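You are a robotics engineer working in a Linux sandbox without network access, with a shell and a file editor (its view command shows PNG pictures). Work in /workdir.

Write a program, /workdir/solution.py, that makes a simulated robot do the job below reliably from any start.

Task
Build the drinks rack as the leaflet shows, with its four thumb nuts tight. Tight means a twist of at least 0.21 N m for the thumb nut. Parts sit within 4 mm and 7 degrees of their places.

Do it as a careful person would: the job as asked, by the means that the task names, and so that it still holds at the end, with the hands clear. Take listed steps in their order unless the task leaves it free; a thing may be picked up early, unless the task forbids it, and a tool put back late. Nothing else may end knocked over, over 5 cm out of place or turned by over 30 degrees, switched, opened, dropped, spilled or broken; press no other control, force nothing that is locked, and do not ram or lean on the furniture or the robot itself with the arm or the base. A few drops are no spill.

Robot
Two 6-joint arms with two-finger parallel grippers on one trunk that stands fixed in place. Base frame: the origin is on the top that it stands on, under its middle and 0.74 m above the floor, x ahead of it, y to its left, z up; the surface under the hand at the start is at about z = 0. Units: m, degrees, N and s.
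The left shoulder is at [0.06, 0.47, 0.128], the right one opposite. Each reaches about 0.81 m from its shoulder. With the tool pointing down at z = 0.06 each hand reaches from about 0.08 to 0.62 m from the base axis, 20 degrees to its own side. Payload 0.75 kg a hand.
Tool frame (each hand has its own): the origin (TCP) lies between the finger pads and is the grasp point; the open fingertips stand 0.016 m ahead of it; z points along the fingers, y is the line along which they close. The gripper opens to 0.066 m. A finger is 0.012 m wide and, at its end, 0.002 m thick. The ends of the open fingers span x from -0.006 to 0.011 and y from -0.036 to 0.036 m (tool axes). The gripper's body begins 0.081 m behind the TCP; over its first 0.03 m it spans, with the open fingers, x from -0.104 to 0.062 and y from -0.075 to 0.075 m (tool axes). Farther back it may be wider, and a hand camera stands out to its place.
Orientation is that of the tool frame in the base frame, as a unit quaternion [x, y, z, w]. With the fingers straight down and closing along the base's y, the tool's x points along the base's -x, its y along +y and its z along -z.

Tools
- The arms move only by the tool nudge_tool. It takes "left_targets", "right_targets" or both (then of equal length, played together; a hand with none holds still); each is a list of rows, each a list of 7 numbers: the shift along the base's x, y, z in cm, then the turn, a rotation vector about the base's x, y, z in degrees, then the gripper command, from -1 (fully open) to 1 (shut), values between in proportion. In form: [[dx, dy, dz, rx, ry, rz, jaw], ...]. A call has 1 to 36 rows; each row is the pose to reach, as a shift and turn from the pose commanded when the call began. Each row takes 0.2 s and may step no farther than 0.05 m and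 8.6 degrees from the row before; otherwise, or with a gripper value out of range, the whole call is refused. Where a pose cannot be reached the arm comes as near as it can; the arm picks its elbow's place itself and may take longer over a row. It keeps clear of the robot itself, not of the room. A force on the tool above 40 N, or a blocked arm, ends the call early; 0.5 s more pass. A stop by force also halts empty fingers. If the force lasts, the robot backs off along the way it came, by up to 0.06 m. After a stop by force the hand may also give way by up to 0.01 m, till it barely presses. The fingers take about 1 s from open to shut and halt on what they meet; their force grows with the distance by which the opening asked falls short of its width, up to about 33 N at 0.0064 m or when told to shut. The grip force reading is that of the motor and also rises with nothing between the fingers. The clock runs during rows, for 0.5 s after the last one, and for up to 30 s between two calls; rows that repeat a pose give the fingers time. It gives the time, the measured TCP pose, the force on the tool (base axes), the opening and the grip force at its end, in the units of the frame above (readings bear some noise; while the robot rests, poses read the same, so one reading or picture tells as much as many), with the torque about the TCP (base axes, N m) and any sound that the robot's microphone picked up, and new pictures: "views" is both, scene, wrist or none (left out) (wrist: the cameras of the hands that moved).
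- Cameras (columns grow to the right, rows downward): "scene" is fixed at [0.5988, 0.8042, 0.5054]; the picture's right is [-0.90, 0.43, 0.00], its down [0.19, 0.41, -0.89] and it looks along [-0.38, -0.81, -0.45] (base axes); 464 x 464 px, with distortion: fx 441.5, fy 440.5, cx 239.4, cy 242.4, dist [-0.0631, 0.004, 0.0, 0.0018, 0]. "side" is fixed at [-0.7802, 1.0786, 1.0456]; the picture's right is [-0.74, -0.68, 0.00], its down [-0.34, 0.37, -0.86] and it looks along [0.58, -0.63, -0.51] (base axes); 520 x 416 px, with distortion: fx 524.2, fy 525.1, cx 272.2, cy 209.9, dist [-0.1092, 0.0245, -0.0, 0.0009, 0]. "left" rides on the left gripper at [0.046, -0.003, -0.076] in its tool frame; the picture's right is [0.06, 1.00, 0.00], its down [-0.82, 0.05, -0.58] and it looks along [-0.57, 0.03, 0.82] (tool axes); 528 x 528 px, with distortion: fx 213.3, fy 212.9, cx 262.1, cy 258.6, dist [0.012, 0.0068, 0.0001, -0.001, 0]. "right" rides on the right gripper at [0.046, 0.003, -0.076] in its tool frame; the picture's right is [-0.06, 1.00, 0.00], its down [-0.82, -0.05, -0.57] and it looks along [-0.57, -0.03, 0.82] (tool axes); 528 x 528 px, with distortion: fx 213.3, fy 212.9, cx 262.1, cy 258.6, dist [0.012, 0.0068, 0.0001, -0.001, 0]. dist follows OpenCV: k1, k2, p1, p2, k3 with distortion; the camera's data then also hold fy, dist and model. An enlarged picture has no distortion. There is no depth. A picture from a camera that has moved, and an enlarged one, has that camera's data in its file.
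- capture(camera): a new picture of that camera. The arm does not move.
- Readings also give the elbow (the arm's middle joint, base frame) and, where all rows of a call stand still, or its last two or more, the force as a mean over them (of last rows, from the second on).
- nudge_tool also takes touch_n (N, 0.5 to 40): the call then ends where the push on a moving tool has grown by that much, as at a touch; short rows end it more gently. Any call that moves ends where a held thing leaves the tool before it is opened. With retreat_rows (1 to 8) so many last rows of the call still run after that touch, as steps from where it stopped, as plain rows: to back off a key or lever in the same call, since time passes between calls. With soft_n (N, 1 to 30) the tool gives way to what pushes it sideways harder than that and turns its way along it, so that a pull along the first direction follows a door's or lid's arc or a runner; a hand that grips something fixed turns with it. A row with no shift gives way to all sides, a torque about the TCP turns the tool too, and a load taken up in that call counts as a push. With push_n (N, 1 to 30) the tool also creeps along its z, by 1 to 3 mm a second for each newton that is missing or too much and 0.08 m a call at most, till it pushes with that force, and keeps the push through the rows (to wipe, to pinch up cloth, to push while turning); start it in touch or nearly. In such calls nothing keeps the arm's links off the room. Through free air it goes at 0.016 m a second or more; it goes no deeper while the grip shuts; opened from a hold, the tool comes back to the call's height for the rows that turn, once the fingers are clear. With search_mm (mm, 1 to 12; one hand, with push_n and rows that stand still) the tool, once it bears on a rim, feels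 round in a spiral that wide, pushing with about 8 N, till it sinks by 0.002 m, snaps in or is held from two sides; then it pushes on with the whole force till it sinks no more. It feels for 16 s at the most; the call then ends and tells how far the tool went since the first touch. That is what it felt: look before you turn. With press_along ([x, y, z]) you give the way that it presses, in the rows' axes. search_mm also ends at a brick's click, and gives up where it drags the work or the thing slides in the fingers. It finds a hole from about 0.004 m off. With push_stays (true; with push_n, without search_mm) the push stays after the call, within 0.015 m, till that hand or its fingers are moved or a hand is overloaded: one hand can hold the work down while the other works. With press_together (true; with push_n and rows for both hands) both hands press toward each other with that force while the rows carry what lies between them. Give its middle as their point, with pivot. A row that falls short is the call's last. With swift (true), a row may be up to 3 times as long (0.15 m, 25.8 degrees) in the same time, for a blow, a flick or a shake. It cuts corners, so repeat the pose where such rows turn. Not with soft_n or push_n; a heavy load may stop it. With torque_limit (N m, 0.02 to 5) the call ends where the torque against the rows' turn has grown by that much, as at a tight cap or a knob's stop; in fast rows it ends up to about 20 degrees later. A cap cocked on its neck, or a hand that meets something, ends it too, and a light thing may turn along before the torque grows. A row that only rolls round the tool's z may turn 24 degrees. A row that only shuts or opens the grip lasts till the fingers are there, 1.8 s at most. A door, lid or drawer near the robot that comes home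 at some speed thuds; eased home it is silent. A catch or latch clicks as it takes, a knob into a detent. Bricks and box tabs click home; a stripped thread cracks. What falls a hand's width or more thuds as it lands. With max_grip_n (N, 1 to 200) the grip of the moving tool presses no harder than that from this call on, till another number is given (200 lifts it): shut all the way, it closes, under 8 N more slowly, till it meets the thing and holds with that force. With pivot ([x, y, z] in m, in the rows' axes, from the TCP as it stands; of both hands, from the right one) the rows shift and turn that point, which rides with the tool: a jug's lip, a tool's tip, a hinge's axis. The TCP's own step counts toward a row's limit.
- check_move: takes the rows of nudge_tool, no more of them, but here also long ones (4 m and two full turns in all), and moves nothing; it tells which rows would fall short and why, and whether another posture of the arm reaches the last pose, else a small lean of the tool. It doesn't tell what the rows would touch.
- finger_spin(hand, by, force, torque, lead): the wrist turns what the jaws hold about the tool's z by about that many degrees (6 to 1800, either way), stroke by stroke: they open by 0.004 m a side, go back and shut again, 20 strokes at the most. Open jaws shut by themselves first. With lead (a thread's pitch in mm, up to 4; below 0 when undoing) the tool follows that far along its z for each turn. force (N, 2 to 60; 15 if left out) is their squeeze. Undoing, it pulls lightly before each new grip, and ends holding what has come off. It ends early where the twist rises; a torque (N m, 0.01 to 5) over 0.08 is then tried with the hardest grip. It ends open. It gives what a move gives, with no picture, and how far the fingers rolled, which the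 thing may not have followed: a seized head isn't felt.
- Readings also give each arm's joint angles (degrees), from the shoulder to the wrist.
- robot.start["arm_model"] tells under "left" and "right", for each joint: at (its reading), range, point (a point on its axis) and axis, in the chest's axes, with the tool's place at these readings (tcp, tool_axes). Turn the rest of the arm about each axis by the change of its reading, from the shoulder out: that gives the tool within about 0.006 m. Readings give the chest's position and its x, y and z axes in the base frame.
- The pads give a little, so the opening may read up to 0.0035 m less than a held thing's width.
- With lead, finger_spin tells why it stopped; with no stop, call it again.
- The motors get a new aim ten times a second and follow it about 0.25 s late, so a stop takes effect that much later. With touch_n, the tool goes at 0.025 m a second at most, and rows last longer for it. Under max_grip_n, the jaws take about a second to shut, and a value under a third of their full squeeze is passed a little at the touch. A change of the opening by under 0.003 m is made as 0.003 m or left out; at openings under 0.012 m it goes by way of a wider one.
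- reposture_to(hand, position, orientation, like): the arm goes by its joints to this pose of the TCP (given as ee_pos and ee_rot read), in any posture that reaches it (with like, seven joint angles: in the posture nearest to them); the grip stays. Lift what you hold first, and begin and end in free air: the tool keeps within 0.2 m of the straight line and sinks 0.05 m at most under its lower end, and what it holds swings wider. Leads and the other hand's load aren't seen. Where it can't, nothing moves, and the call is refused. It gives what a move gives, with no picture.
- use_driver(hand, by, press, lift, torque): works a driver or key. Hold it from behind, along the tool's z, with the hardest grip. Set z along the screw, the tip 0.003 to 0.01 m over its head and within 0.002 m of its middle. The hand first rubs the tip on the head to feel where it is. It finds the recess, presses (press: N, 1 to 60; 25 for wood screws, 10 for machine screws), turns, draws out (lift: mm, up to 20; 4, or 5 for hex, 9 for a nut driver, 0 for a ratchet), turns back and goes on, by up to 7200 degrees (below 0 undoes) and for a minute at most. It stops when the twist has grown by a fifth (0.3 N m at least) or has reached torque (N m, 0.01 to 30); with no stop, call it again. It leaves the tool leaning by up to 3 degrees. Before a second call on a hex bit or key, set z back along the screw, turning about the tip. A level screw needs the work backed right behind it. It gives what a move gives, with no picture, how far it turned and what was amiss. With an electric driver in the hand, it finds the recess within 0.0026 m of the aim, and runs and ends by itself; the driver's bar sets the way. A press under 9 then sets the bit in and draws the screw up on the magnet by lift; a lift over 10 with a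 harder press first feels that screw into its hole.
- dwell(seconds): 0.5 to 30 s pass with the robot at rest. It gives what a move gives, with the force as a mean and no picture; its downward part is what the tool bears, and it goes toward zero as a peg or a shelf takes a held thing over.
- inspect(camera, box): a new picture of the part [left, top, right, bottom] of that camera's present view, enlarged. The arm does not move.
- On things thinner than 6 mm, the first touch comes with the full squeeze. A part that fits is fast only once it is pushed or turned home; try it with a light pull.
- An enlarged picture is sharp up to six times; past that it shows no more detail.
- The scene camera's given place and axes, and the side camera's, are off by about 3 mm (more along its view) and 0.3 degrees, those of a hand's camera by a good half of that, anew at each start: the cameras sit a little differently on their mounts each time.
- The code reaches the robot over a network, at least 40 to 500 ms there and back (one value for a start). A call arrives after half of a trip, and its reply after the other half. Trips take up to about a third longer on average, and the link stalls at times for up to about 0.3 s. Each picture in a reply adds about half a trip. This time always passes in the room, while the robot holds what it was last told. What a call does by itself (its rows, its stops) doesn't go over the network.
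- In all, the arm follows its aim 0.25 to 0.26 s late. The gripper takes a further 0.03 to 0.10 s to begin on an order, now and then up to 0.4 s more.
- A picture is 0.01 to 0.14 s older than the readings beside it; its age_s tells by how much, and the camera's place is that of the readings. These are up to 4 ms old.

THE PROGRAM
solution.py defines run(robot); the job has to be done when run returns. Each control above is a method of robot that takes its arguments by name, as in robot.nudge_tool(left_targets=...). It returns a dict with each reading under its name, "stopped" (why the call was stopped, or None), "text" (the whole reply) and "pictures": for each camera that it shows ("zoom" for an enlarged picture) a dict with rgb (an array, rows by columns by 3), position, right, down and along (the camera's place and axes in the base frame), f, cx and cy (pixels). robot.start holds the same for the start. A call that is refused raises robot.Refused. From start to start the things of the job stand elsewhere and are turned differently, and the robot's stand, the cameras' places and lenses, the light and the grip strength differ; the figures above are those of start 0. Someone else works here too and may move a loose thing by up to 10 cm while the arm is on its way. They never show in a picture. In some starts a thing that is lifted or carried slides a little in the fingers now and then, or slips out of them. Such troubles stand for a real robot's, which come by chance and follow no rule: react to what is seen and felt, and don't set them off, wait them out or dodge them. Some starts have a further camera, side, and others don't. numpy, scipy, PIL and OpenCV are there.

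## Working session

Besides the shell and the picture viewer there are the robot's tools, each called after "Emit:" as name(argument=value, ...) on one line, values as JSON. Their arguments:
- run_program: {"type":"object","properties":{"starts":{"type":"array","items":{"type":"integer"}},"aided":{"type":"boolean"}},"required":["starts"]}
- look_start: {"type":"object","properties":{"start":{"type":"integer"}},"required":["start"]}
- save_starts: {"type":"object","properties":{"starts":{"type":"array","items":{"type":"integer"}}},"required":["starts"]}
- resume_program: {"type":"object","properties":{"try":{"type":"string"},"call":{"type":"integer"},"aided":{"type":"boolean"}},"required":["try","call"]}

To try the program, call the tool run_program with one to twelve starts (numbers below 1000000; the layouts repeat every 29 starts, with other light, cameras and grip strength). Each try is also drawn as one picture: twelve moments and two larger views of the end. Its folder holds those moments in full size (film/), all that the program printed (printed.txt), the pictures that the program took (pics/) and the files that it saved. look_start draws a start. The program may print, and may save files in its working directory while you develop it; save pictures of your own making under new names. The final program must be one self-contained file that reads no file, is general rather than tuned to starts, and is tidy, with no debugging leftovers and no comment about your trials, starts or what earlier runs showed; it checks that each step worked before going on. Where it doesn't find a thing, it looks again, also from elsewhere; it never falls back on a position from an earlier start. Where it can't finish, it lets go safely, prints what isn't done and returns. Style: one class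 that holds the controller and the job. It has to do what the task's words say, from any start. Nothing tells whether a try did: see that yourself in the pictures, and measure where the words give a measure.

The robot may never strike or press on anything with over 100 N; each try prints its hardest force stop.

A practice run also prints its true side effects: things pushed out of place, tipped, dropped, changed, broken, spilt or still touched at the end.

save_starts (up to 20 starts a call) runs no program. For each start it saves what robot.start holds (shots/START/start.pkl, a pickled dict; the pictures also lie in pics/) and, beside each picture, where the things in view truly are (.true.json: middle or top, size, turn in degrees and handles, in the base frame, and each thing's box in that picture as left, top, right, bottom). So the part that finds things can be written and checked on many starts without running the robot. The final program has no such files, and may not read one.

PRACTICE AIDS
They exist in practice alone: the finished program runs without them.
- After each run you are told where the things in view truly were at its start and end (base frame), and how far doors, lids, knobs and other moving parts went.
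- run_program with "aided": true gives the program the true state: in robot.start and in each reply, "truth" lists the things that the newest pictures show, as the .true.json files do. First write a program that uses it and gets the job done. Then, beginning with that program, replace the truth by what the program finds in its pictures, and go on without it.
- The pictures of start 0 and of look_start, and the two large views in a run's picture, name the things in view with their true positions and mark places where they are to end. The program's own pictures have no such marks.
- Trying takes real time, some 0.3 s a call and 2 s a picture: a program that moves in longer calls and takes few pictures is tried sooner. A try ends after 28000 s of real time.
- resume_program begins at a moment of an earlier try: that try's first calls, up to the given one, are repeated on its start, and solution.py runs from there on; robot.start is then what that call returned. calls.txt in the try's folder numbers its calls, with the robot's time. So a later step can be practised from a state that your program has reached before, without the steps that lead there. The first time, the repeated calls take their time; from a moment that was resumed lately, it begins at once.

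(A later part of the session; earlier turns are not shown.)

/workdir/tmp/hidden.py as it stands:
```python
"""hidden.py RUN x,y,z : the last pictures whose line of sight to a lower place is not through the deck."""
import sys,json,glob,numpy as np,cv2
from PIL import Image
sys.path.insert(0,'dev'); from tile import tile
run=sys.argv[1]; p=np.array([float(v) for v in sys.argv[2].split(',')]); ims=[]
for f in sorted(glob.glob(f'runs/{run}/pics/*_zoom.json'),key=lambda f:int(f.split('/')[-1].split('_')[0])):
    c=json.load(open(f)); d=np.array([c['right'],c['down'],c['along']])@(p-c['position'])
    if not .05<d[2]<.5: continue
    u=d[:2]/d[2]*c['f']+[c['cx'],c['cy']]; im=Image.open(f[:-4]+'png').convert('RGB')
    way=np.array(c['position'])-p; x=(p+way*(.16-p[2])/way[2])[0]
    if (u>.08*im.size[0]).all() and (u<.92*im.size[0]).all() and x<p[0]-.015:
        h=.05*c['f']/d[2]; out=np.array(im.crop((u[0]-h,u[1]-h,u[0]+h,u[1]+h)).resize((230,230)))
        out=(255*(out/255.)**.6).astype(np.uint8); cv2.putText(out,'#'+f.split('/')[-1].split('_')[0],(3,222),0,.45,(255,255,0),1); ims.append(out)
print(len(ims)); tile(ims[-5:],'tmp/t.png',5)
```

Emit:
run_program(starts=[300,301,302,303,304,305,306,307,308,309,310,311])

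```text
start 300: the program ran to its end; ended at 2348 s after 1480 calls; force stops 0; side effects: none; picture: runs/092_start300/film.png
truly, at the start (base frame, m): upper deck middle [0.407, 0.307, 0.015], turned -3.0 degrees; rack post middle [0.495, -0.253, 0.091], turned -90.0 degrees; bay divider middle [0.295, -0.262, 0.033], turned -90.0 degrees; rack post middle [0.495, -0.311, 0.091], turned -90.0 degrees; bay divider middle [0.295, -0.314, 0.033], turned -90.0 degrees; rack post middle [0.495, -0.369, 0.091], turned -90.0 degrees; bay divider middle [0.295, -0.366, 0.033], turned -90.0 degrees; rack post middle [0.495, -0.427, 0.091], turned -90.0 degrees; bay divider middle [0.295, -0.418, 0.033], turned -90.0 degrees; red bay tag middle [0.042, 0.147, 0.015], turned -38.0 degrees; orange bay tag middle [0.147, -0.269, 0.015], turned 58.0 degrees; yellow bay tag middle [0.477, 0.148, 0.015], turned -104.0 degrees; green bay tag middle [0.16, 0.094, 0.015], turned 83.0 degrees; blue bay tag middle [0.112, -0.062, 0.015], turned -41.0 degrees; purple bay tag middle [0.194, -0.223, 0.015], turned 161.0 degrees; drinks sign middle [0.405, -0.34, 0.038], turned -90.0 degrees
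truly, at the end (base frame, m): upper deck middle [0.361, -0.014, 0.169], turned -90.0 degrees; rack post middle [0.416, 0.13, 0.101], turned -1.0 degrees; bay divider middle [0.363, 0.03, 0.197], turned 90.0 degrees; rack post middle [0.304, -0.16, 0.101], turned -2.0 degrees; bay divider middle [0.363, -0.057, 0.197], turned -90.0 degrees; rack post middle [0.304, 0.13, 0.101], turned -1.0 degrees; bay divider middle [0.362, -0.058, 0.043], turned -90.0 degrees; rack post middle [0.416, -0.16, 0.101], turned -92.0 degrees; bay divider middle [0.362, 0.028, 0.043], turned -90.0 degrees; red bay tag middle [0.298, 0.072, 0.187], turned -90.0 degrees; orange bay tag middle [0.298, -0.014, 0.187], turned 90.0 degrees; yellow bay tag middle [0.297, -0.1, 0.187], turned -90.0 degrees; green bay tag middle [0.297, 0.071, 0.033], turned 90.0 degrees; blue bay tag middle [0.297, -0.015, 0.033], turned -90.0 degrees; purple bay tag middle [0.296, -0.101, 0.033], turned -90.0 degrees; drinks sign middle [0.425, -0.014, 0.202], turned -90.0 degrees
A thumb nut is tight: it bears 0.40 N m.
A thumb nut is tight: it bears 0.44 N m.
A thumb nut is tight: it bears 0.41 N m.
A thumb nut is tight: it bears 0.43 N m.
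A thumb nut is tight: it bears 0.44 N m.
A thumb nut is tight: it bears 0.41 N m.
A thumb nut is tight: it bears 0.43 N m.
A thumb nut is tight: it bears 0.48 N m.
The rack is built.

start 301: the program ran to its end; ended at 2998 s after 1519 calls; force stops 0; side effects: none; picture: runs/092_start301/film.png
truly, at the start (base frame, m): upper deck middle [0.314, 0.234, 0.015], turned 1.0 degrees; rack post middle [0.445, -0.303, 0.091], turned -90.0 degrees; bay divider middle [0.245, -0.312, 0.033], turned -90.0 degrees; rack post middle [0.445, -0.361, 0.091], turned -90.0 degrees; bay divider middle [0.245, -0.364, 0.033], turned -90.0 degrees; rack post middle [0.445, -0.419, 0.091], turned -90.0 degrees; bay divider middle [0.245, -0.416, 0.033], turned -90.0 degrees; rack post middle [0.445, -0.477, 0.091], turned -90.0 degrees; bay divider middle [0.245, -0.468, 0.033], turned -90.0 degrees; red bay tag middle [0.184, -0.026, 0.015], turned 22.0 degrees; orange bay tag middle [0.444, 0.123, 0.015], turned 0.0 degrees; yellow bay tag middle [0.19, 0.078, 0.015], turned 81.0 degrees; green bay tag middle [0.183, -0.169, 0.015], turned 104.0 degrees; purple bay tag middle [0.102, -0.269, 0.015], turned -107.0 degrees; drinks sign middle [0.355, -0.39, 0.038], turned -90.0 degrees; thumb nut middle [0.341, 0.434, 0.008], turned 31.0 degrees
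truly, at the end (base frame, m): upper deck middle [0.311, -0.065, 0.169], turned -90.0 degrees; rack post middle [0.254, -0.21, 0.101], turned -2.0 degrees; bay divider middle [0.313, -0.108, 0.197], turned -90.0 degrees; rack post middle [0.365, -0.21, 0.101], turned -92.0 degrees; bay divider middle [0.313, -0.022, 0.197], turned -90.0 degrees; rack post middle [0.255, 0.081, 0.101], turned 0.0 degrees; bay divider middle [0.311, -0.108, 0.043], turned -90.0 degrees; rack post middle [0.366, 0.08, 0.101], turned -1.0 degrees; bay divider middle [0.312, -0.022, 0.043], turned -90.0 degrees; red bay tag middle [0.249, 0.022, 0.187], turned -90.0 degrees; orange bay tag middle [0.248, -0.065, 0.187], turned -90.0 degrees; yellow bay tag middle [0.247, -0.151, 0.187], turned 90.0 degrees; green bay tag middle [0.247, 0.021, 0.033], turned 90.0 degrees; blue bay tag middle [0.246, -0.065, 0.033], turned 90.0 degrees; purple bay tag middle [0.247, -0.151, 0.033], turned -90.0 degrees; drinks sign middle [0.375, -0.065, 0.202], turned -90.0 degrees
A thumb nut is tight: it bears 0.39 N m.
A thumb nut is tight: it bears 0.40 N m.
A thumb nut is tight: it bears 0.43 N m.
Trying again: the hand was stopped on its way.
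A thumb nut is tight: it bears 0.42 N m.
A thumb nut is tight: it bears 0.40 N m.
A thumb nut is tight: it bears 0.42 N m.
A thumb nut is tight: it bears 0.42 N m.
A thumb nut is tight: it bears 0.42 N m.
The rack is built.

start 302: the program ran to its end; ended at 2807 s after 1624 calls; force stops 0; side effects: none; picture: runs/092_start302/film.png
truly, at the start (base frame, m): upper deck middle [0.405, 0.313, 0.015], turned 10.0 degrees; rack post middle [0.495, -0.253, 0.091], turned -90.0 degrees; bay divider middle [0.295, -0.262, 0.033], turned -90.0 degrees; rack post middle [0.495, -0.311, 0.091], turned -90.0 degrees; bay divider middle [0.295, -0.314, 0.033], turned -90.0 degrees; rack post middle [0.495, -0.369, 0.091], turned -90.0 degrees; bay divider middle [0.295, -0.366, 0.033], turned -90.0 degrees; rack post middle [0.495, -0.427, 0.091], turned -90.0 degrees; bay divider middle [0.295, -0.418, 0.033], turned -90.0 degrees; red bay tag middle [0.134, -0.17, 0.015], turned -29.0 degrees; orange bay tag middle [0.083, -0.266, 0.015], turned -31.0 degrees; yellow bay tag middle [0.192, -0.117, 0.015], turned -161.0 degrees; green bay tag middle [0.191, 0.067, 0.015], turned -177.0 degrees; blue bay tag middle [0.157, -0.255, 0.015], turned -98.0 degrees; purple bay tag middle [0.199, 0.108, 0.015], turned 75.0 degrees; drinks sign middle [0.405, -0.34, 0.038], turned -90.0 degrees
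truly, at the end (base frame, m): upper deck middle [0.36, -0.015, 0.169], turned -90.0 degrees; rack post middle [0.303, -0.161, 0.101], turned -1.0 degrees; bay divider middle [0.362, 0.028, 0.197], turned 90.0 degrees; rack post middle [0.416, 0.13, 0.101], turned 89.0 degrees; bay divider middle [0.361, -0.058, 0.197], turned -90.0 degrees; rack post middle [0.304, 0.131, 0.101], turned 0.0 degrees; bay divider middle [0.361, -0.058, 0.043], turned -90.0 degrees; rack post middle [0.416, -0.16, 0.101], turned -91.0 degrees; bay divider middle [0.361, 0.028, 0.043], turned -90.0 degrees; red bay tag middle [0.296, 0.07, 0.187], turned 90.0 degrees; orange bay tag middle [0.296, -0.015, 0.187], turned -90.0 degrees; yellow bay tag middle [0.296, -0.101, 0.187], turned 90.0 degrees; green bay tag middle [0.297, 0.072, 0.033], turned 90.0 degrees; blue bay tag middle [0.296, -0.015, 0.033], turned -90.0 degrees; purple bay tag middle [0.297, -0.1, 0.033], turned 90.0 degrees; drinks sign middle [0.423, -0.016, 0.202], turned -90.0 degrees
A thumb nut is tight: it bears 0.38 N m.
A thumb nut is tight: it bears 0.39 N m.
A thumb nut is tight: it bears 0.40 N m.
A thumb nut is tight: it bears 0.37 N m.
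A thumb nut is tight: it bears 0.35 N m.
A thumb nut is tight: it bears 0.34 N m.
A thumb nut is tight: it bears 0.44 N m.
A thumb nut is tight: it bears 0.43 N m.
The rack is built.

start 303: the program ran to its end; ended at 2346 s after 1327 calls; force stops 0; side effects: none; picture: runs/092_start303/film.png
truly, at the start (base frame, m): upper deck middle [0.365, 0.28, 0.015], turned 0.0 degrees; rack post middle [0.495, -0.253, 0.091], turned -90.0 degrees; bay divider middle [0.295, -0.262, 0.033], turned -90.0 degrees; rack post middle [0.495, -0.311, 0.091], turned -90.0 degrees; bay divider middle [0.295, -0.314, 0.033], turned -90.0 degrees; rack post middle [0.495, -0.369, 0.091], turned -90.0 degrees; bay divider middle [0.295, -0.366, 0.033], turned -90.0 degrees; rack post middle [0.495, -0.427, 0.091], turned -90.0 degrees; bay divider middle [0.295, -0.418, 0.033], turned -90.0 degrees; red bay tag middle [0.146, 0.105, 0.015], turned 108.0 degrees; orange bay tag middle [0.154, 0.004, 0.015], turned 1.0 degrees; yellow bay tag middle [0.191, -0.319, 0.015], turned 177.0 degrees; green bay tag middle [0.24, 0.055, 0.015], turned 12.0 degrees; blue bay tag middle [0.492, -0.176, 0.015], turned -45.0 degrees; purple bay tag middle [0.189, -0.111, 0.015], turned 37.0 degrees; drinks sign middle [0.405, -0.34, 0.038], turned -90.0 degrees
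truly, at the end (base frame, m): upper deck middle [0.361, -0.015, 0.169], turned -90.0 degrees; rack post middle [0.304, 0.13, 0.101], turned -1.0 degrees; bay divider middle [0.362, 0.027, 0.197], turned 90.0 degrees; rack post middle [0.416, 0.13, 0.101], turned 88.0 degrees; bay divider middle [0.362, -0.058, 0.197], turned -90.0 degrees; rack post middle [0.304, -0.16, 0.101], turned -2.0 degrees; bay divider middle [0.362, -0.058, 0.043], turned -90.0 degrees; rack post middle [0.416, -0.16, 0.101], turned -92.0 degrees; bay divider middle [0.362, 0.028, 0.043], turned -90.0 degrees; red bay tag middle [0.298, 0.071, 0.187], turned 90.0 degrees; orange bay tag middle [0.298, -0.015, 0.187], turned 90.0 degrees; yellow bay tag middle [0.298, -0.102, 0.187], turned -90.0 degrees; green bay tag middle [0.297, 0.072, 0.033], turned -90.0 degrees; blue bay tag middle [0.297, -0.015, 0.033], turned 90.0 degrees; purple bay tag middle [0.297, -0.101, 0.033], turned 90.0 degrees; drinks sign middle [0.425, -0.015, 0.202], turned -90.0 degrees
A thumb nut is tight: it bears 0.41 N m.
A thumb nut is tight: it bears 0.41 N m.
A thumb nut is tight: it bears 0.41 N m.
A thumb nut is tight: it bears 0.42 N m.
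A thumb nut is tight: it bears 0.47 N m.
A thumb nut is tight: it bears 0.43 N m.
A thumb nut is tight: it bears 0.43 N m.
A thumb nut is tight: it bears 0.42 N m.
The rack is built.

start 304: the program ran to its end; ended at 2583 s after 1449 calls; force stops 0; side effects: none; picture: runs/092_start304/film.png
truly, at the start (base frame, m): upper deck middle [0.36, 0.289, 0.015], turned -1.0 degrees; rack post middle [0.495, -0.253, 0.091], turned -90.0 degrees; bay divider middle [0.295, -0.262, 0.033], turned -90.0 degrees; rack post middle [0.495, -0.311, 0.091], turned -90.0 degrees; bay divider middle [0.295, -0.314, 0.033], turned -90.0 degrees; rack post middle [0.495, -0.369, 0.091], turned -90.0 degrees; bay divider middle [0.295, -0.366, 0.033], turned -90.0 degrees; rack post middle [0.495, -0.427, 0.091], turned -90.0 degrees; bay divider middle [0.295, -0.418, 0.033], turned -90.0 degrees; red bay tag middle [0.502, -0.068, 0.015], turned 110.0 degrees; orange bay tag middle [0.494, -0.138, 0.015], turned -176.0 degrees; yellow bay tag middle [0.239, -0.111, 0.015], turned -100.0 degrees; green bay tag middle [0.233, 0.064, 0.015], turned -121.0 degrees; blue bay tag middle [0.161, -0.163, 0.015], turned -7.0 degrees; purple bay tag middle [0.23, -0.171, 0.015], turned 28.0 degrees; drinks sign middle [0.405, -0.34, 0.038], turned -90.0 degrees
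truly, at the end (base frame, m): upper deck middle [0.36, -0.014, 0.169], turned -90.0 degrees; rack post middle [0.416, 0.13, 0.101], turned 0.0 degrees; bay divider middle [0.362, 0.029, 0.197], turned 90.0 degrees; rack post middle [0.304, -0.16, 0.101], turned -2.0 degrees; bay divider middle [0.362, -0.057, 0.197], turned -90.0 degrees; rack post middle [0.305, 0.13, 0.101], turned 0.0 degrees; bay divider middle [0.361, -0.058, 0.043], turned -90.0 degrees; rack post middle [0.415, -0.159, 0.101], turned -90.0 degrees; bay divider middle [0.362, 0.028, 0.043], turned -90.0 degrees; red bay tag middle [0.298, 0.072, 0.187], turned -90.0 degrees; orange bay tag middle [0.297, -0.015, 0.187], turned -90.0 degrees; yellow bay tag middle [0.297, -0.1, 0.187], turned -90.0 degrees; green bay tag middle [0.297, 0.072, 0.033], turned -90.0 degrees; blue bay tag middle [0.297, -0.014, 0.033], turned 90.0 degrees; purple bay tag middle [0.296, -0.101, 0.033], turned 90.0 degrees; drinks sign middle [0.424, -0.014, 0.202], turned -90.0 degrees
A thumb nut is tight: it bears 0.42 N m.
A thumb nut is tight: it bears 0.42 N m.
A thumb nut is tight: it bears 0.41 N m.
A thumb nut is tight: it bears 0.41 N m.
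A thumb nut is tight: it bears 0.42 N m.
A thumb nut is tight: it bears 0.40 N m.
A thumb nut is tight: it bears 0.41 N m.
A thumb nut is tight: it bears 0.47 N m.
The rack is built.

start 305: the program ran to its end; ended at 3142 s after 1657 calls; force stops 0; side effects: none; picture: runs/092_start305/film.png
truly, at the start (base frame, m): upper deck middle [0.321, 0.239, 0.015], turned 0.0 degrees; rack post middle [0.445, -0.303, 0.091], turned -90.0 degrees; bay divider middle [0.245, -0.312, 0.033], turned -90.0 degrees; rack post middle [0.445, -0.361, 0.091], turned -90.0 degrees; bay divider middle [0.245, -0.364, 0.033], turned -90.0 degrees; rack post middle [0.445, -0.419, 0.091], turned -90.0 degrees; bay divider middle [0.245, -0.416, 0.033], turned -90.0 degrees; rack post middle [0.445, -0.477, 0.091], turned -90.0 degrees; bay divider middle [0.245, -0.468, 0.033], turned -90.0 degrees; red bay tag middle [0.108, 0.027, 0.015], turned -92.0 degrees; orange bay tag middle [0.084, -0.312, 0.015], turned 161.0 degrees; yellow bay tag middle [0.127, -0.078, 0.015], turned -87.0 degrees; green bay tag middle [0.189, -0.086, 0.015], turned -104.0 degrees; blue bay tag middle [0.195, 0.07, 0.015], turned 59.0 degrees; purple bay tag middle [0.435, -0.239, 0.015], turned -102.0 degrees; drinks sign middle [0.355, -0.39, 0.038], turned -90.0 degrees
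truly, at the end (base frame, m): upper deck middle [0.311, -0.065, 0.169], turned -90.0 degrees; rack post middle [0.254, -0.21, 0.101], turned -2.0 degrees; bay divider middle [0.312, -0.108, 0.197], turned -90.0 degrees; rack post middle [0.366, -0.21, 0.101], turned -92.0 degrees; bay divider middle [0.312, -0.022, 0.197], turned -90.0 degrees; rack post middle [0.254, 0.081, 0.101], turned 0.0 degrees; bay divider middle [0.312, -0.108, 0.043], turned -90.0 degrees; rack post middle [0.366, 0.08, 0.101], turned -1.0 degrees; bay divider middle [0.311, -0.022, 0.043], turned -90.0 degrees; red bay tag middle [0.247, 0.021, 0.187], turned -90.0 degrees; orange bay tag middle [0.247, -0.066, 0.187], turned -90.0 degrees; yellow bay tag middle [0.247, -0.152, 0.187], turned -90.0 degrees; green bay tag middle [0.247, 0.021, 0.033], turned -90.0 degrees; blue bay tag middle [0.246, -0.065, 0.033], turned 90.0 degrees; purple bay tag middle [0.246, -0.151, 0.033], turned -90.0 degrees; drinks sign middle [0.374, -0.065, 0.202], turned -90.0 degrees
A thumb nut is tight: it bears 0.35 N m.
A thumb nut is tight: it bears 0.34 N m.
A thumb nut is tight: it bears 0.37 N m.
A thumb nut is tight: it bears 0.37 N m.
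A thumb nut is tight: it bears 0.32 N m.
A thumb nut is tight: it bears 0.32 N m.
A thumb nut is tight: it bears 0.35 N m.
A thumb nut is tight: it bears 0.31 N m.
The rack is built.

start 306: the program ran to its end; ended at 2550 s after 1673 calls; force stops 0; side effects: none; picture: runs/092_start306/film.png
truly, at the start (base frame, m): upper deck middle [0.369, 0.243, 0.015], turned 2.0 degrees; rack post middle [0.495, -0.303, 0.091], turned -90.0 degrees; bay divider middle [0.295, -0.312, 0.033], turned -90.0 degrees; rack post middle [0.495, -0.361, 0.091], turned -90.0 degrees; bay divider middle [0.295, -0.364, 0.033], turned -90.0 degrees; rack post middle [0.495, -0.419, 0.091], turned -90.0 degrees; bay divider middle [0.295, -0.416, 0.033], turned -90.0 degrees; rack post middle [0.495, -0.477, 0.091], turned -90.0 degrees; bay divider middle [0.295, -0.468, 0.033], turned -90.0 degrees; red bay tag middle [0.476, 0.065, 0.015], turned -175.0 degrees; orange bay tag middle [0.132, 0.155, 0.015], turned 176.0 degrees; yellow bay tag middle [0.476, -0.09, 0.015], turned -25.0 degrees; green bay tag middle [0.254, 0.401, 0.015], turned 76.0 degrees; blue bay tag middle [0.142, -0.091, 0.015], turned -96.0 degrees; purple bay tag middle [0.17, -0.348, 0.015], turned 49.0 degrees; drinks sign middle [0.405, -0.39, 0.038], turned -90.0 degrees
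truly, at the end (base frame, m): upper deck middle [0.361, -0.065, 0.169], turned -90.0 degrees; rack post middle [0.304, -0.21, 0.101], turned -2.0 degrees; bay divider middle [0.362, -0.022, 0.197], turned -90.0 degrees; rack post middle [0.416, -0.21, 0.101], turned -90.0 degrees; bay divider middle [0.362, -0.108, 0.197], turned -90.0 degrees; rack post middle [0.416, 0.08, 0.101], turned -91.0 degrees; bay divider middle [0.362, -0.108, 0.043], turned -90.0 degrees; rack post middle [0.304, 0.081, 0.101], turned 0.0 degrees; bay divider middle [0.362, -0.021, 0.043], turned -90.0 degrees; red bay tag middle [0.297, 0.022, 0.187], turned 90.0 degrees; orange bay tag middle [0.297, -0.064, 0.187], turned -90.0 degrees; yellow bay tag middle [0.298, -0.15, 0.187], turned 90.0 degrees; green bay tag middle [0.297, 0.022, 0.033], turned 90.0 degrees; blue bay tag middle [0.296, -0.065, 0.033], turned -90.0 degrees; purple bay tag middle [0.296, -0.151, 0.033], turned 90.0 degrees; drinks sign middle [0.424, -0.065, 0.202], turned -90.0 degrees
A thumb nut is tight: it bears 0.42 N m.
A thumb nut is tight: it bears 0.39 N m.
A thumb nut is tight: it bears 0.40 N m.
A thumb nut is tight: it bears 0.42 N m.
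A thumb nut is tight: it bears 0.39 N m.
A thumb nut is tight: it bears 0.41 N m.
A thumb nut is tight: it bears 0.36 N m.
A thumb nut is tight: it bears 0.42 N m.
The rack is built.

start 307: the program ran to its end; ended at 2305 s after 1482 calls; force stops 0; side effects: none; picture: runs/092_start307/film.png
truly, at the start (base frame, m): upper deck middle [0.394, 0.322, 0.015], turned -5.0 degrees; rack post middle [0.495, -0.253, 0.091], turned -90.0 degrees; bay divider middle [0.295, -0.262, 0.033], turned -90.0 degrees; rack post middle [0.495, -0.311, 0.091], turned -90.0 degrees; bay divider middle [0.295, -0.314, 0.033], turned -90.0 degrees; rack post middle [0.495, -0.369, 0.091], turned -90.0 degrees; bay divider middle [0.295, -0.366, 0.033], turned -90.0 degrees; rack post middle [0.495, -0.427, 0.091], turned -90.0 degrees; bay divider middle [0.295, -0.418, 0.033], turned -90.0 degrees; red bay tag middle [0.217, -0.377, 0.015], turned -36.0 degrees; orange bay tag middle [0.123, -0.001, 0.015], turned -8.0 degrees; yellow bay tag middle [0.087, 0.059, 0.015], turned 157.0 degrees; green bay tag middle [0.24, -0.074, 0.015], turned -163.0 degrees; blue bay tag middle [0.229, 0.008, 0.015], turned 82.0 degrees; purple bay tag middle [0.157, 0.064, 0.015], turned -75.0 degrees; drinks sign middle [0.405, -0.34, 0.038], turned -90.0 degrees
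truly, at the end (base frame, m): upper deck middle [0.361, -0.014, 0.169], turned -90.0 degrees; rack post middle [0.304, 0.131, 0.101], turned 0.0 degrees; bay divider middle [0.362, 0.029, 0.197], turned 90.0 degrees; rack post middle [0.416, 0.131, 0.101], turned 90.0 degrees; bay divider middle [0.363, -0.057, 0.197], turned -90.0 degrees; rack post middle [0.304, -0.16, 0.101], turned -2.0 degrees; bay divider middle [0.362, -0.058, 0.043], turned -91.0 degrees; rack post middle [0.416, -0.16, 0.101], turned -90.0 degrees; bay divider middle [0.361, 0.028, 0.043], turned -90.0 degrees; red bay tag middle [0.298, 0.072, 0.187], turned -90.0 degrees; orange bay tag middle [0.298, -0.014, 0.187], turned -90.0 degrees; yellow bay tag middle [0.297, -0.1, 0.187], turned 90.0 degrees; green bay tag middle [0.297, 0.071, 0.033], turned -90.0 degrees; blue bay tag middle [0.297, -0.015, 0.033], turned 90.0 degrees; purple bay tag middle [0.297, -0.101, 0.033], turned -90.0 degrees; drinks sign middle [0.424, -0.014, 0.202], turned -90.0 degrees
A thumb nut is tight: it bears 0.41 N m.
A thumb nut is tight: it bears 0.41 N m.
A thumb nut is tight: it bears 0.44 N m.
A thumb nut is tight: it bears 0.42 N m.
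A thumb nut is tight: it bears 0.46 N m.
A thumb nut is tight: it bears 0.43 N m.
A thumb nut is tight: it bears 0.41 N m.
A thumb nut is tight: it bears 0.45 N m.
The rack is built.

start 308: the program ran to its end; ended at 2415 s after 1473 calls; force stops 0; side effects: none; picture: runs/092_start308/film.png
truly, at the start (base frame, m): upper deck middle [0.353, 0.228, 0.015], turned 1.0 degrees; rack post middle [0.495, -0.303, 0.091], turned -90.0 degrees; bay divider middle [0.295, -0.312, 0.033], turned -90.0 degrees; rack post middle [0.495, -0.361, 0.091], turned -90.0 degrees; bay divider middle [0.295, -0.364, 0.033], turned -90.0 degrees; rack post middle [0.495, -0.419, 0.091], turned -90.0 degrees; bay divider middle [0.295, -0.416, 0.033], turned -90.0 degrees; rack post middle [0.495, -0.477, 0.091], turned -90.0 degrees; bay divider middle [0.295, -0.468, 0.033], turned -90.0 degrees; red bay tag middle [0.169, -0.16, 0.015], turned 32.0 degrees; orange bay tag middle [0.214, -0.201, 0.015], turned -105.0 degrees; yellow bay tag middle [0.477, 0.038, 0.015], turned 0.0 degrees; green bay tag middle [0.495, -0.138, 0.015], turned 148.0 degrees; blue bay tag middle [0.198, -0.462, 0.015], turned 124.0 degrees; purple bay tag middle [0.147, -0.234, 0.015], turned -58.0 degrees; drinks sign middle [0.405, -0.39, 0.038], turned -90.0 degrees
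truly, at the end (base frame, m): upper deck middle [0.36, -0.064, 0.169], turned -90.0 degrees; rack post middle [0.416, 0.08, 0.101], turned 88.0 degrees; bay divider middle [0.362, -0.107, 0.197], turned -91.0 degrees; rack post middle [0.304, -0.21, 0.101], turned -2.0 degrees; bay divider middle [0.363, -0.022, 0.197], turned 90.0 degrees; rack post middle [0.416, -0.21, 0.101], turned -91.0 degrees; bay divider middle [0.362, -0.108, 0.043], turned -90.0 degrees; rack post middle [0.304, 0.08, 0.101], turned -2.0 degrees; bay divider middle [0.362, -0.022, 0.043], turned -90.0 degrees; red bay tag middle [0.297, 0.022, 0.187], turned 90.0 degrees; orange bay tag middle [0.297, -0.064, 0.187], turned -90.0 degrees; yellow bay tag middle [0.297, -0.15, 0.187], turned -90.0 degrees; blue bay tag middle [0.297, -0.065, 0.033], turned 90.0 degrees; purple bay tag middle [0.297, -0.151, 0.033], turned -90.0 degrees; drinks sign middle [0.425, -0.064, 0.202], turned -90.0 degrees; thumb nut middle [0.416, -0.21, 0.179], turned 70.0 degrees
A thumb nut is tight: it bears 0.40 N m.
A thumb nut is tight: it bears 0.42 N m.
A thumb nut is tight: it bears 0.41 N m.
A thumb nut is tight: it bears 0.41 N m.
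A thumb nut is tight: it bears 0.40 N m.
A thumb nut is tight: it bears 0.42 N m.
A thumb nut is tight: it bears 0.41 N m.
A thumb nut is tight: it bears 0.45 N m.
The rack is built.

start 309: the program ran to its end; ended at 2383 s after 1445 calls; force stops 0; side effects: none; picture: runs/092_start309/film.png
truly, at the start (base frame, m): upper deck middle [0.358, 0.274, 0.015], turned -179.0 degrees; rack post middle [0.495, -0.253, 0.091], turned -90.0 degrees; bay divider middle [0.295, -0.262, 0.033], turned -90.0 degrees; rack post middle [0.495, -0.311, 0.091], turned -90.0 degrees; bay divider middle [0.295, -0.314, 0.033], turned -90.0 degrees; rack post middle [0.495, -0.369, 0.091], turned -90.0 degrees; bay divider middle [0.295, -0.366, 0.033], turned -90.0 degrees; rack post middle [0.495, -0.427, 0.091], turned -90.0 degrees; bay divider middle [0.295, -0.418, 0.033], turned -90.0 degrees; red bay tag middle [0.285, -0.203, 0.015], turned -120.0 degrees; orange bay tag middle [0.175, 0.017, 0.015], turned -151.0 degrees; yellow bay tag middle [0.158, 0.097, 0.015], turned 154.0 degrees; green bay tag middle [0.498, 0.062, 0.015], turned 112.0 degrees; blue bay tag middle [0.204, -0.179, 0.015], turned -153.0 degrees; purple bay tag middle [0.249, -0.13, 0.015], turned -128.0 degrees; drinks sign middle [0.405, -0.34, 0.038], turned -90.0 degrees
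truly, at the end (base frame, m): upper deck middle [0.36, -0.014, 0.169], turned -90.0 degrees; rack post middle [0.304, 0.131, 0.101], turned -1.0 degrees; bay divider middle [0.362, 0.029, 0.197], turned 90.0 degrees; rack post middle [0.416, 0.13, 0.101], turned 89.0 degrees; bay divider middle [0.362, -0.057, 0.197], turned -90.0 degrees; rack post middle [0.304, -0.16, 0.101], turned -1.0 degrees; bay divider middle [0.362, -0.058, 0.043], turned -90.0 degrees; rack post middle [0.416, -0.16, 0.101], turned -92.0 degrees; bay divider middle [0.361, 0.028, 0.043], turned -90.0 degrees; red bay tag middle [0.297, 0.071, 0.187], turned -90.0 degrees; orange bay tag middle [0.297, -0.015, 0.187], turned -90.0 degrees; yellow bay tag middle [0.297, -0.101, 0.187], turned 90.0 degrees; green bay tag middle [0.297, 0.071, 0.033], turned 90.0 degrees; blue bay tag middle [0.296, -0.014, 0.033], turned -90.0 degrees; purple bay tag middle [0.297, -0.101, 0.033], turned -90.0 degrees; drinks sign middle [0.424, -0.014, 0.202], turned -90.0 degrees
A thumb nut is tight: it bears 0.40 N m.
A thumb nut is tight: it bears 0.41 N m.
Trying again: the nut is not where it was.
A thumb nut is tight: it bears 0.41 N m.
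A thumb nut is tight: it bears 0.43 N m.
A thumb nut is tight: it bears 0.44 N m.
A thumb nut is tight: it bears 0.41 N m.
A thumb nut is tight: it bears 0.41 N m.
A thumb nut is tight: it bears 0.44 N m.
The rack is built.

start 310: the program ran to its end; ended at 2462 s after 1704 calls; force stops 0; side effects: none; picture: runs/092_start310/film.png
truly, at the start (base frame, m): upper deck middle [0.361, 0.284, 0.015], turned 0.0 degrees; rack post middle [0.495, -0.253, 0.091], turned -90.0 degrees; bay divider middle [0.295, -0.262, 0.033], turned -90.0 degrees; rack post middle [0.495, -0.311, 0.091], turned -90.0 degrees; bay divider middle [0.295, -0.314, 0.033], turned -90.0 degrees; rack post middle [0.495, -0.369, 0.091], turned -90.0 degrees; bay divider middle [0.295, -0.366, 0.033], turned -90.0 degrees; rack post middle [0.495, -0.427, 0.091], turned -90.0 degrees; bay divider middle [0.295, -0.418, 0.033], turned -90.0 degrees; red bay tag middle [0.233, -0.119, 0.015], turned 117.0 degrees; orange bay tag middle [0.042, -0.109, 0.015], turned 91.0 degrees; yellow bay tag middle [0.154, -0.228, 0.015], turned 34.0 degrees; green bay tag middle [0.173, 0.127, 0.015], turned -46.0 degrees; blue bay tag middle [0.192, 0.011, 0.015], turned -88.0 degrees; purple bay tag middle [0.472, -0.136, 0.015], turned -68.0 degrees; drinks sign middle [0.405, -0.34, 0.038], turned -90.0 degrees
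truly, at the end (base frame, m): upper deck middle [0.361, -0.014, 0.169], turned -90.0 degrees; rack post middle [0.416, 0.13, 0.101], turned -1.0 degrees; bay divider middle [0.362, 0.029, 0.197], turned 90.0 degrees; rack post middle [0.304, 0.13, 0.101], turned 0.0 degrees; bay divider middle [0.362, -0.057, 0.197], turned -90.0 degrees; rack post middle [0.303, -0.159, 0.101], turned 0.0 degrees; bay divider middle [0.362, -0.057, 0.043], turned -90.0 degrees; rack post middle [0.416, -0.16, 0.101], turned -90.0 degrees; bay divider middle [0.361, 0.029, 0.043], turned -90.0 degrees; red bay tag middle [0.298, 0.072, 0.187], turned 90.0 degrees; orange bay tag middle [0.298, -0.014, 0.187], turned 90.0 degrees; yellow bay tag middle [0.298, -0.1, 0.187], turned 90.0 degrees; green bay tag middle [0.296, 0.071, 0.033], turned -90.0 degrees; blue bay tag middle [0.297, -0.015, 0.033], turned -90.0 degrees; purple bay tag middle [0.297, -0.1, 0.033], turned -90.0 degrees; drinks sign middle [0.425, -0.015, 0.202], turned -90.0 degrees
A thumb nut is tight: it bears 0.32 N m.
A thumb nut is tight: it bears 0.35 N m.
A thumb nut is tight: it bears 0.35 N m.
A thumb nut is tight: it bears 0.30 N m.
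A thumb nut is tight: it bears 0.32 N m.
A thumb nut is tight: it bears 0.33 N m.
A thumb nut is tight: it bears 0.33 N m.
A thumb nut is tight: it bears 0.34 N m.
The rack is built.

start 311: the program ran to its end; ended at 2465 s after 1426 calls; force stops 0; side effects: none; picture: runs/092_start311/film.png
truly, at the start (base frame, m): upper deck middle [0.365, 0.23, 0.015], turned 0.0 degrees; rack post middle [0.495, -0.303, 0.091], turned -90.0 degrees; bay divider middle [0.295, -0.312, 0.033], turned -90.0 degrees; rack post middle [0.495, -0.361, 0.091], turned -90.0 degrees; bay divider middle [0.295, -0.364, 0.033], turned -90.0 degrees; rack post middle [0.495, -0.419, 0.091], turned -90.0 degrees; bay divider middle [0.295, -0.416, 0.033], turned -90.0 degrees; rack post middle [0.495, -0.477, 0.091], turned -90.0 degrees; bay divider middle [0.295, -0.468, 0.033], turned -90.0 degrees; red bay tag middle [0.218, -0.373, 0.015], turned 120.0 degrees; orange bay tag middle [0.075, -0.148, 0.015], turned 147.0 degrees; yellow bay tag middle [0.215, 0.121, 0.015], turned -29.0 degrees; green bay tag middle [0.117, 0.104, 0.015], turned 47.0 degrees; blue bay tag middle [0.093, -0.284, 0.015], turned -28.0 degrees; purple bay tag middle [0.451, -0.257, 0.015], turned 42.0 degrees; drinks sign middle [0.405, -0.39, 0.038], turned -90.0 degrees
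truly, at the end (base frame, m): upper deck middle [0.361, -0.065, 0.169], turned -90.0 degrees; rack post middle [0.416, 0.08, 0.101], turned -1.0 degrees; bay divider middle [0.362, -0.022, 0.197], turned -90.0 degrees; rack post middle [0.304, -0.21, 0.101], turned -92.0 degrees; bay divider middle [0.363, -0.107, 0.197], turned -90.0 degrees; rack post middle [0.416, -0.21, 0.101], turned -91.0 degrees; bay divider middle [0.362, -0.108, 0.043], turned -90.0 degrees; rack post middle [0.304, 0.08, 0.101], turned -2.0 degrees; bay divider middle [0.362, -0.022, 0.043], turned -90.0 degrees; red bay tag middle [0.297, 0.021, 0.187], turned -90.0 degrees; orange bay tag middle [0.297, -0.065, 0.187], turned 90.0 degrees; yellow bay tag middle [0.298, -0.151, 0.187], turned -90.0 degrees; green bay tag middle [0.297, 0.021, 0.033], turned 90.0 degrees; blue bay tag middle [0.297, -0.065, 0.033], turned -90.0 degrees; purple bay tag middle [0.296, -0.151, 0.033], turned -90.0 degrees; drinks sign middle [0.425, -0.065, 0.202], turned -90.0 degrees
Trying again: the deck is not where it was.
A thumb nut is tight: it bears 0.46 N m.
A thumb nut is tight: it bears 0.42 N m.
A thumb nut is tight: it bears 0.45 N m.
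A thumb nut is tight: it bears 0.41 N m.
A thumb nut is tight: it bears 0.46 N m.
A thumb nut is tight: it bears 0.46 N m.
A thumb nut is tight: it bears 0.41 N m.
A thumb nut is tight: it bears 0.42 N m.
The rack is built.
```

```bash
cd /workdir && python3 tmp/hidden.py 092_start308 .297,.021,.033 && cp tmp/t.png tmp/t_hidden.png && ls runs/092_start308/pics | sort -n | tail -1 && python3 tmp/closeups.py 092_start300:.361:-.014 092_start301:.311:-.065 092_start302:.36:-.015 092_start303:.361:-.015 092_start304:.36:-.014 092_start305:.311:-.065 092_start306:.361:-.065 092_start307:.361:-.014 092_start308:.36:-.064 092_start309:.36:-.014 092_start310:.361:-.014 092_start311:.361:-.065
```

```text
19
1542_zoom.png
```

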